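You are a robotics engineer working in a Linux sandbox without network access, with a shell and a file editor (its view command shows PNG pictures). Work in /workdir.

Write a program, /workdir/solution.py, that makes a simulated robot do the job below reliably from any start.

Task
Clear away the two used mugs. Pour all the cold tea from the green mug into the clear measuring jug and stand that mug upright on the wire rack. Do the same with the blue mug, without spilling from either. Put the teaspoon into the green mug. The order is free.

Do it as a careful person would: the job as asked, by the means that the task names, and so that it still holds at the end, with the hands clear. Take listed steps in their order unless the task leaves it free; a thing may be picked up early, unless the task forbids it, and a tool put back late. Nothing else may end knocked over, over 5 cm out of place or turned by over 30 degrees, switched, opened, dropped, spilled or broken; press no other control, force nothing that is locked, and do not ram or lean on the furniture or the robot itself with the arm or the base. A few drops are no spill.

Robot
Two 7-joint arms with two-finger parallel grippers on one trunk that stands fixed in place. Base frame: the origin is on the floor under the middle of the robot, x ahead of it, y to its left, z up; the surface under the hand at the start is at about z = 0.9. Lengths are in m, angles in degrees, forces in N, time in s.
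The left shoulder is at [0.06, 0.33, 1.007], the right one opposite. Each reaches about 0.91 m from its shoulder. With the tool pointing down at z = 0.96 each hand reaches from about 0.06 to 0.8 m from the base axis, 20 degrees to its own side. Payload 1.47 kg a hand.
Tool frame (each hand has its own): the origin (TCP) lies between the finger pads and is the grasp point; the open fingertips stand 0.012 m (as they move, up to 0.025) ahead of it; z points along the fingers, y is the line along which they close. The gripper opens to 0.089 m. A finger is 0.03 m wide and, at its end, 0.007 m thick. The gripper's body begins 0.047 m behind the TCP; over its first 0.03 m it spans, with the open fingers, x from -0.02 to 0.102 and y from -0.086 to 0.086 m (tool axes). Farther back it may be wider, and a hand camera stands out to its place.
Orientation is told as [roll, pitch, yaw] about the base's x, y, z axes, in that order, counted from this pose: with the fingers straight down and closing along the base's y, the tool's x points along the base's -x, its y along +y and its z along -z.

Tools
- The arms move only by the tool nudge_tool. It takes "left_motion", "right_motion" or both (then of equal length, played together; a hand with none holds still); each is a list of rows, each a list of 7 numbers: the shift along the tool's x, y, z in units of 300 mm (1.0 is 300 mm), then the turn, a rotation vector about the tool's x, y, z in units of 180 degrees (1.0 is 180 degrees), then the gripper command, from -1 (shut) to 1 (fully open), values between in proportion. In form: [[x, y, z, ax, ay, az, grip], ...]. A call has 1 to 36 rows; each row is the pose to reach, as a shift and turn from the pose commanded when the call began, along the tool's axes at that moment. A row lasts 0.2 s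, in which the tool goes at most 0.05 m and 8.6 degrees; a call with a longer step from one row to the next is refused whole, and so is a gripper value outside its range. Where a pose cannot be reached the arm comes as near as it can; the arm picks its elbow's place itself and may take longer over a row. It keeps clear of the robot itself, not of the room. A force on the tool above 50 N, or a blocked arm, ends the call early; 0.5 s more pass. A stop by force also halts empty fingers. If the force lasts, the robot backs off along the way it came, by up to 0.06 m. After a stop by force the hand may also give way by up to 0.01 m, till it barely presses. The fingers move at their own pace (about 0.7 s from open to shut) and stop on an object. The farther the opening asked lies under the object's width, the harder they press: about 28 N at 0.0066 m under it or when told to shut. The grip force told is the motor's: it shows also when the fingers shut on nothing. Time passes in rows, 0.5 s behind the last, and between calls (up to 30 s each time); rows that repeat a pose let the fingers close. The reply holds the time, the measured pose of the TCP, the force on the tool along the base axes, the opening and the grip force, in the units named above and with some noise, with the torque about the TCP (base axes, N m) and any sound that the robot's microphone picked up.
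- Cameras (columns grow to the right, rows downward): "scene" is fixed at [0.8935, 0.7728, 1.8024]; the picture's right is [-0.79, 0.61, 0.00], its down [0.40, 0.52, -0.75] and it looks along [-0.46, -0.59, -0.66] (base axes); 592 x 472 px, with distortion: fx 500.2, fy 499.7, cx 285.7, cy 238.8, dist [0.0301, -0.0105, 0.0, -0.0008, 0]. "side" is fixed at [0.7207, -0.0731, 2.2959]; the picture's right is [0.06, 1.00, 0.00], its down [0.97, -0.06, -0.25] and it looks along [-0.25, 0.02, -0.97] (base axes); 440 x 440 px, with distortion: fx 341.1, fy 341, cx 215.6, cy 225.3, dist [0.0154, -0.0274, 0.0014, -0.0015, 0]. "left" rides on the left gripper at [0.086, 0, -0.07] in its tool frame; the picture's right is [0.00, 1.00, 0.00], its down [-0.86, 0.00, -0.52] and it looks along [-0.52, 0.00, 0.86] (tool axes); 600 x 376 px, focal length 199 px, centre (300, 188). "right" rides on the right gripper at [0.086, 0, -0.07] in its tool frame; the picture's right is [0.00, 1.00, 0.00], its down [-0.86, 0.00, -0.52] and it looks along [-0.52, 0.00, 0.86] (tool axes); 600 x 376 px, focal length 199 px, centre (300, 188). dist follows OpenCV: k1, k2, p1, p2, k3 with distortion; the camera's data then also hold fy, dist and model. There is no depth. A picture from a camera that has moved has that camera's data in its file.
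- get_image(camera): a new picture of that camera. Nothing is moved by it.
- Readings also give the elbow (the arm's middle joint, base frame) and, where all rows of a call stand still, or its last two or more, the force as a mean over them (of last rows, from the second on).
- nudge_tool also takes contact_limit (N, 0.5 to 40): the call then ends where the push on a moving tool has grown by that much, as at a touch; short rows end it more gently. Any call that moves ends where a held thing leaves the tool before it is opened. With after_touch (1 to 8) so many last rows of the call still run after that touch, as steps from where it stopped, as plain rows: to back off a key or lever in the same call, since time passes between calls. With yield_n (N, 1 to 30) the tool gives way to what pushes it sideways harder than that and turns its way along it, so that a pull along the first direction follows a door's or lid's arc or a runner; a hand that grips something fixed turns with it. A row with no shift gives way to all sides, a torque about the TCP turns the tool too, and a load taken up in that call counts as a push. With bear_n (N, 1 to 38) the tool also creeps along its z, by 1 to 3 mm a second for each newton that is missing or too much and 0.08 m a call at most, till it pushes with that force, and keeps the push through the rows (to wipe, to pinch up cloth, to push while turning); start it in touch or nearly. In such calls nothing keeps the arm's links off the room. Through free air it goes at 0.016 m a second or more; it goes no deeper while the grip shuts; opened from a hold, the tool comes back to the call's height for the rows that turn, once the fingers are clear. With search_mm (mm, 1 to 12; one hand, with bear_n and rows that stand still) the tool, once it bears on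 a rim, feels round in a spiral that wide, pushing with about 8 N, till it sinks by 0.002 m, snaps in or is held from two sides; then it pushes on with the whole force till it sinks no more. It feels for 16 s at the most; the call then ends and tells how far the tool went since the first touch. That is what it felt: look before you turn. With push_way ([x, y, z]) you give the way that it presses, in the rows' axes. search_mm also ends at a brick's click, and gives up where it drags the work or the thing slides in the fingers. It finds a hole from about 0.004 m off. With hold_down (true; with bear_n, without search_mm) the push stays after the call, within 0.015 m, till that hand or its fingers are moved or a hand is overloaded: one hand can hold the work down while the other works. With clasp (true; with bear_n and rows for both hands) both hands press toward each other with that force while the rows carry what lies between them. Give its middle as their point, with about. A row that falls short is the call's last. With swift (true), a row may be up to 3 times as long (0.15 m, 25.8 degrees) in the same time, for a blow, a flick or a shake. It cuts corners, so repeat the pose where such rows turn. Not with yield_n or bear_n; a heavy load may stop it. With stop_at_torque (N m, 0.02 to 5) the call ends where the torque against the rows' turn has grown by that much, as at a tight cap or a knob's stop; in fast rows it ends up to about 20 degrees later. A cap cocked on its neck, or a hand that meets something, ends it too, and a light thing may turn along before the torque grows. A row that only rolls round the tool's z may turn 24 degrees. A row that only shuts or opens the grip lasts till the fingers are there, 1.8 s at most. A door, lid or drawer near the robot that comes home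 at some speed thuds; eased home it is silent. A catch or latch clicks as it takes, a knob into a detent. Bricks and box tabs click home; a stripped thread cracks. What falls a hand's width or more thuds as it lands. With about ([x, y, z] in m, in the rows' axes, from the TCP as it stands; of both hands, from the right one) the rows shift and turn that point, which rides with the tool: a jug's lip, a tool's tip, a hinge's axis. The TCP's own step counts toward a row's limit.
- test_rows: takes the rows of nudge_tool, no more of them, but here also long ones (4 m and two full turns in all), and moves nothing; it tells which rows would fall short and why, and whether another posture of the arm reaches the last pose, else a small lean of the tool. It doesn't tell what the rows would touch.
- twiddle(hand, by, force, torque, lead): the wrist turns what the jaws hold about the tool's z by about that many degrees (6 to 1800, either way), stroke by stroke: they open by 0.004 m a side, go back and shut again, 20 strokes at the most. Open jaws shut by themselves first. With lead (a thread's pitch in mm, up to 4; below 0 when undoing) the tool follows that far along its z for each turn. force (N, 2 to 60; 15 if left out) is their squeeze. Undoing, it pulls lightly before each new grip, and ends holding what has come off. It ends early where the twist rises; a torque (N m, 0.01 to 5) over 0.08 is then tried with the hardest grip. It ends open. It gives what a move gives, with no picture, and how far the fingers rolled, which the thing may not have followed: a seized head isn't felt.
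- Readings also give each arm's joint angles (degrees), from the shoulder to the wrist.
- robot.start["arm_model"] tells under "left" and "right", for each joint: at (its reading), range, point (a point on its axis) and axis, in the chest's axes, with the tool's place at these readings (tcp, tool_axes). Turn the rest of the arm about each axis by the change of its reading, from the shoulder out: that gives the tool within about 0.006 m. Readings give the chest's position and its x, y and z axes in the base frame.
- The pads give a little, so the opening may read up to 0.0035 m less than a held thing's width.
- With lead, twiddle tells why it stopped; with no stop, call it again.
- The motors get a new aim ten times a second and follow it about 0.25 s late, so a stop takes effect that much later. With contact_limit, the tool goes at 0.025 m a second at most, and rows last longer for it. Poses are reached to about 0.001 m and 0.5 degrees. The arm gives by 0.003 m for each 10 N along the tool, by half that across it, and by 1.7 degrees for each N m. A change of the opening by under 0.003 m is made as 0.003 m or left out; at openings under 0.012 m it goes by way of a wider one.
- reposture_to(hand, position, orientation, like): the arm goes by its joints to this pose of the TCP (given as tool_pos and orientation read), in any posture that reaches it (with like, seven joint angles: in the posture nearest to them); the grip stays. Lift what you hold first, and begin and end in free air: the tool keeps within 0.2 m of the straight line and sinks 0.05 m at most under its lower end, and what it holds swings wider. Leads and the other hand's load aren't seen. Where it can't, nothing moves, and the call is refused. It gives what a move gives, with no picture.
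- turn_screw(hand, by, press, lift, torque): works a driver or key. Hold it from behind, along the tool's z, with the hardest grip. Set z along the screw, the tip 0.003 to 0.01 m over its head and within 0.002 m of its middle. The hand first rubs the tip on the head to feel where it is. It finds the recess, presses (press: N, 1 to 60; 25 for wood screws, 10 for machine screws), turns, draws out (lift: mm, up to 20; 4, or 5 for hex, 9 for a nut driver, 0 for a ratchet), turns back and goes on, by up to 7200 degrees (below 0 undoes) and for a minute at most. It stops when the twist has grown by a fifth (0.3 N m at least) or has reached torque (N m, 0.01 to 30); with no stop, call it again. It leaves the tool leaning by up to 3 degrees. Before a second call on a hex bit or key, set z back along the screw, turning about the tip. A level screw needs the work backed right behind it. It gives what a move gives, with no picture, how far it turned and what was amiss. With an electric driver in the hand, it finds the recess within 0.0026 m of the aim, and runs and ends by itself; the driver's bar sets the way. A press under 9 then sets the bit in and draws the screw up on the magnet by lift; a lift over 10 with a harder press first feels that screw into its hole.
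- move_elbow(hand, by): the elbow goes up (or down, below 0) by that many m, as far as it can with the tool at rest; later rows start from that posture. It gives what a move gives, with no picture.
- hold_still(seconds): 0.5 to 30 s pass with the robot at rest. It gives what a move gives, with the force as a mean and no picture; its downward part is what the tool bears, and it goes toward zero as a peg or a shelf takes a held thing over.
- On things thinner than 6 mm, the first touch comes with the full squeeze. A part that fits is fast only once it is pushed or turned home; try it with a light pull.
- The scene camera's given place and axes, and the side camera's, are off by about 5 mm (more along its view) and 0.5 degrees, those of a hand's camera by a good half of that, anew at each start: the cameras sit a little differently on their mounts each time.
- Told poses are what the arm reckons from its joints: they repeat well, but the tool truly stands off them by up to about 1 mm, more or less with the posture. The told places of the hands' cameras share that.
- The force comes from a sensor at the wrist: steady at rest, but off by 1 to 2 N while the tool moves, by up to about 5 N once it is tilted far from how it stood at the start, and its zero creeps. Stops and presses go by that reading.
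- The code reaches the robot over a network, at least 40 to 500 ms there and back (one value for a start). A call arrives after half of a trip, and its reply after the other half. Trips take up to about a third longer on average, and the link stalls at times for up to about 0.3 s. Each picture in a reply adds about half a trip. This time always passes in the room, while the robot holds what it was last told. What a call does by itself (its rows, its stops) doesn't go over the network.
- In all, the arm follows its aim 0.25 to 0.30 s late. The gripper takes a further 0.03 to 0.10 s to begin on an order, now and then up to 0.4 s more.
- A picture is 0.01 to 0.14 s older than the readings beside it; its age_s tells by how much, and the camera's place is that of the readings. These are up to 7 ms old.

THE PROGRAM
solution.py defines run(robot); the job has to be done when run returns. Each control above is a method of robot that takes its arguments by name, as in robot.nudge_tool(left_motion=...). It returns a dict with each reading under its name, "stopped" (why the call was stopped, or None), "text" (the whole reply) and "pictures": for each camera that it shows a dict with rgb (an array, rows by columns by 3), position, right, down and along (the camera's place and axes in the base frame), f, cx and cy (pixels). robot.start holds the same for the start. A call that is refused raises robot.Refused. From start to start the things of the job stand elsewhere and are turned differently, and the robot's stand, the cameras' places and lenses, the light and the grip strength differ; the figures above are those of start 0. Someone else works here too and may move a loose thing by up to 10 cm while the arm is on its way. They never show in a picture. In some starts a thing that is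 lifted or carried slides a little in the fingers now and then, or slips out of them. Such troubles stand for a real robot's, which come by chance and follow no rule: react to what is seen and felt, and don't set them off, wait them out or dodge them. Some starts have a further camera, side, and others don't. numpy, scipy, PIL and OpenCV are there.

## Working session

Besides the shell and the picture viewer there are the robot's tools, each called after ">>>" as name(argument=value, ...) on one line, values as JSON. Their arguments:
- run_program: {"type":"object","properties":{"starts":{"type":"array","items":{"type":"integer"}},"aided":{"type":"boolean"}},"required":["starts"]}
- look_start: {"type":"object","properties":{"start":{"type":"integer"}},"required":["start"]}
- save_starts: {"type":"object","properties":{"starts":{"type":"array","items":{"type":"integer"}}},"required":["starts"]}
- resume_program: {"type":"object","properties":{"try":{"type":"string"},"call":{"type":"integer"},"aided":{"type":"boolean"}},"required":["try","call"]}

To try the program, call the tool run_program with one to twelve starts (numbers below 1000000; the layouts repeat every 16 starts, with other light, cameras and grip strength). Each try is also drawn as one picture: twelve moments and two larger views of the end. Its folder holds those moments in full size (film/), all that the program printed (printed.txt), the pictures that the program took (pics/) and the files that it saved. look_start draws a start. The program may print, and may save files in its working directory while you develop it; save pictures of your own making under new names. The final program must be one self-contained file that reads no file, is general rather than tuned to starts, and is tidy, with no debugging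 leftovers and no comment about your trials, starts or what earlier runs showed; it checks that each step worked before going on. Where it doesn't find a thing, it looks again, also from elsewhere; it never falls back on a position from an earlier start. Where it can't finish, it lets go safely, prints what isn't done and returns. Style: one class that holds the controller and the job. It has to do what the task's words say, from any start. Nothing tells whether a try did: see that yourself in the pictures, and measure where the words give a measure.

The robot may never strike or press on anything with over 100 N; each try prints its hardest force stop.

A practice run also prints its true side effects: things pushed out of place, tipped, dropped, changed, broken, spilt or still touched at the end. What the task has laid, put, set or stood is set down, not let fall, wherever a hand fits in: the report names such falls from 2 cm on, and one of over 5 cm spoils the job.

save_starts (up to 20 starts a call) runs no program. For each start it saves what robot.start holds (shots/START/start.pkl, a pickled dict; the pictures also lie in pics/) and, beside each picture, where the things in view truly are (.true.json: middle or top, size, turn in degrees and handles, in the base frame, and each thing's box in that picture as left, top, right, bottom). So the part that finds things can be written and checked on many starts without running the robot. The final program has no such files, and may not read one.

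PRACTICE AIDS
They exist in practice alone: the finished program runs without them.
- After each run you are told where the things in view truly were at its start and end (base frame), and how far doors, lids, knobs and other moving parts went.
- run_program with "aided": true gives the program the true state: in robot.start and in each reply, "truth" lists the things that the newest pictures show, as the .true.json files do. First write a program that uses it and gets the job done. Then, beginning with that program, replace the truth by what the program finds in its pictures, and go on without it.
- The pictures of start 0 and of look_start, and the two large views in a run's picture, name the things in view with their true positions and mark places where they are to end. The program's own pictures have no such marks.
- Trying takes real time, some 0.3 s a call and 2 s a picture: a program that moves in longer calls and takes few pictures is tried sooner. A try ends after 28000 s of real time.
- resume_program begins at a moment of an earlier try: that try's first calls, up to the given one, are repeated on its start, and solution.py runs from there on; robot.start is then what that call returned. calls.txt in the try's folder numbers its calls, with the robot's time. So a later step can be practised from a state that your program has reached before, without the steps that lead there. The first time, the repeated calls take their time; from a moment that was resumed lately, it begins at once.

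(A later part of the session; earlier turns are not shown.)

View /workdir/dev/t.png

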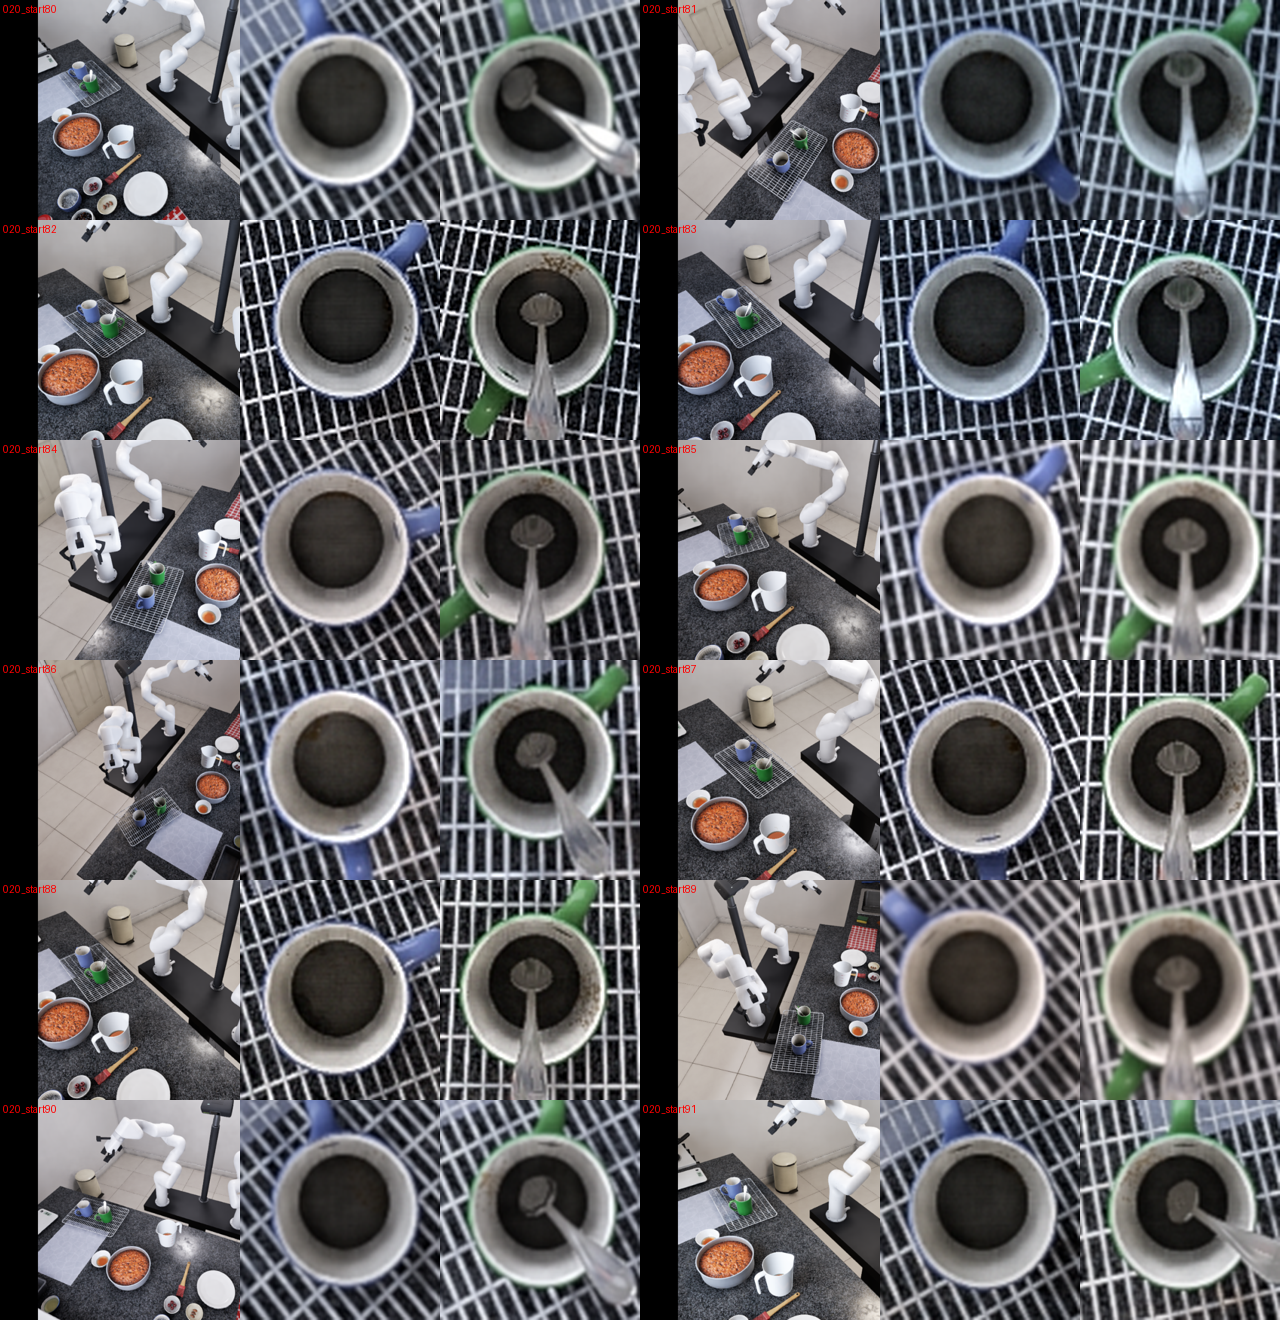

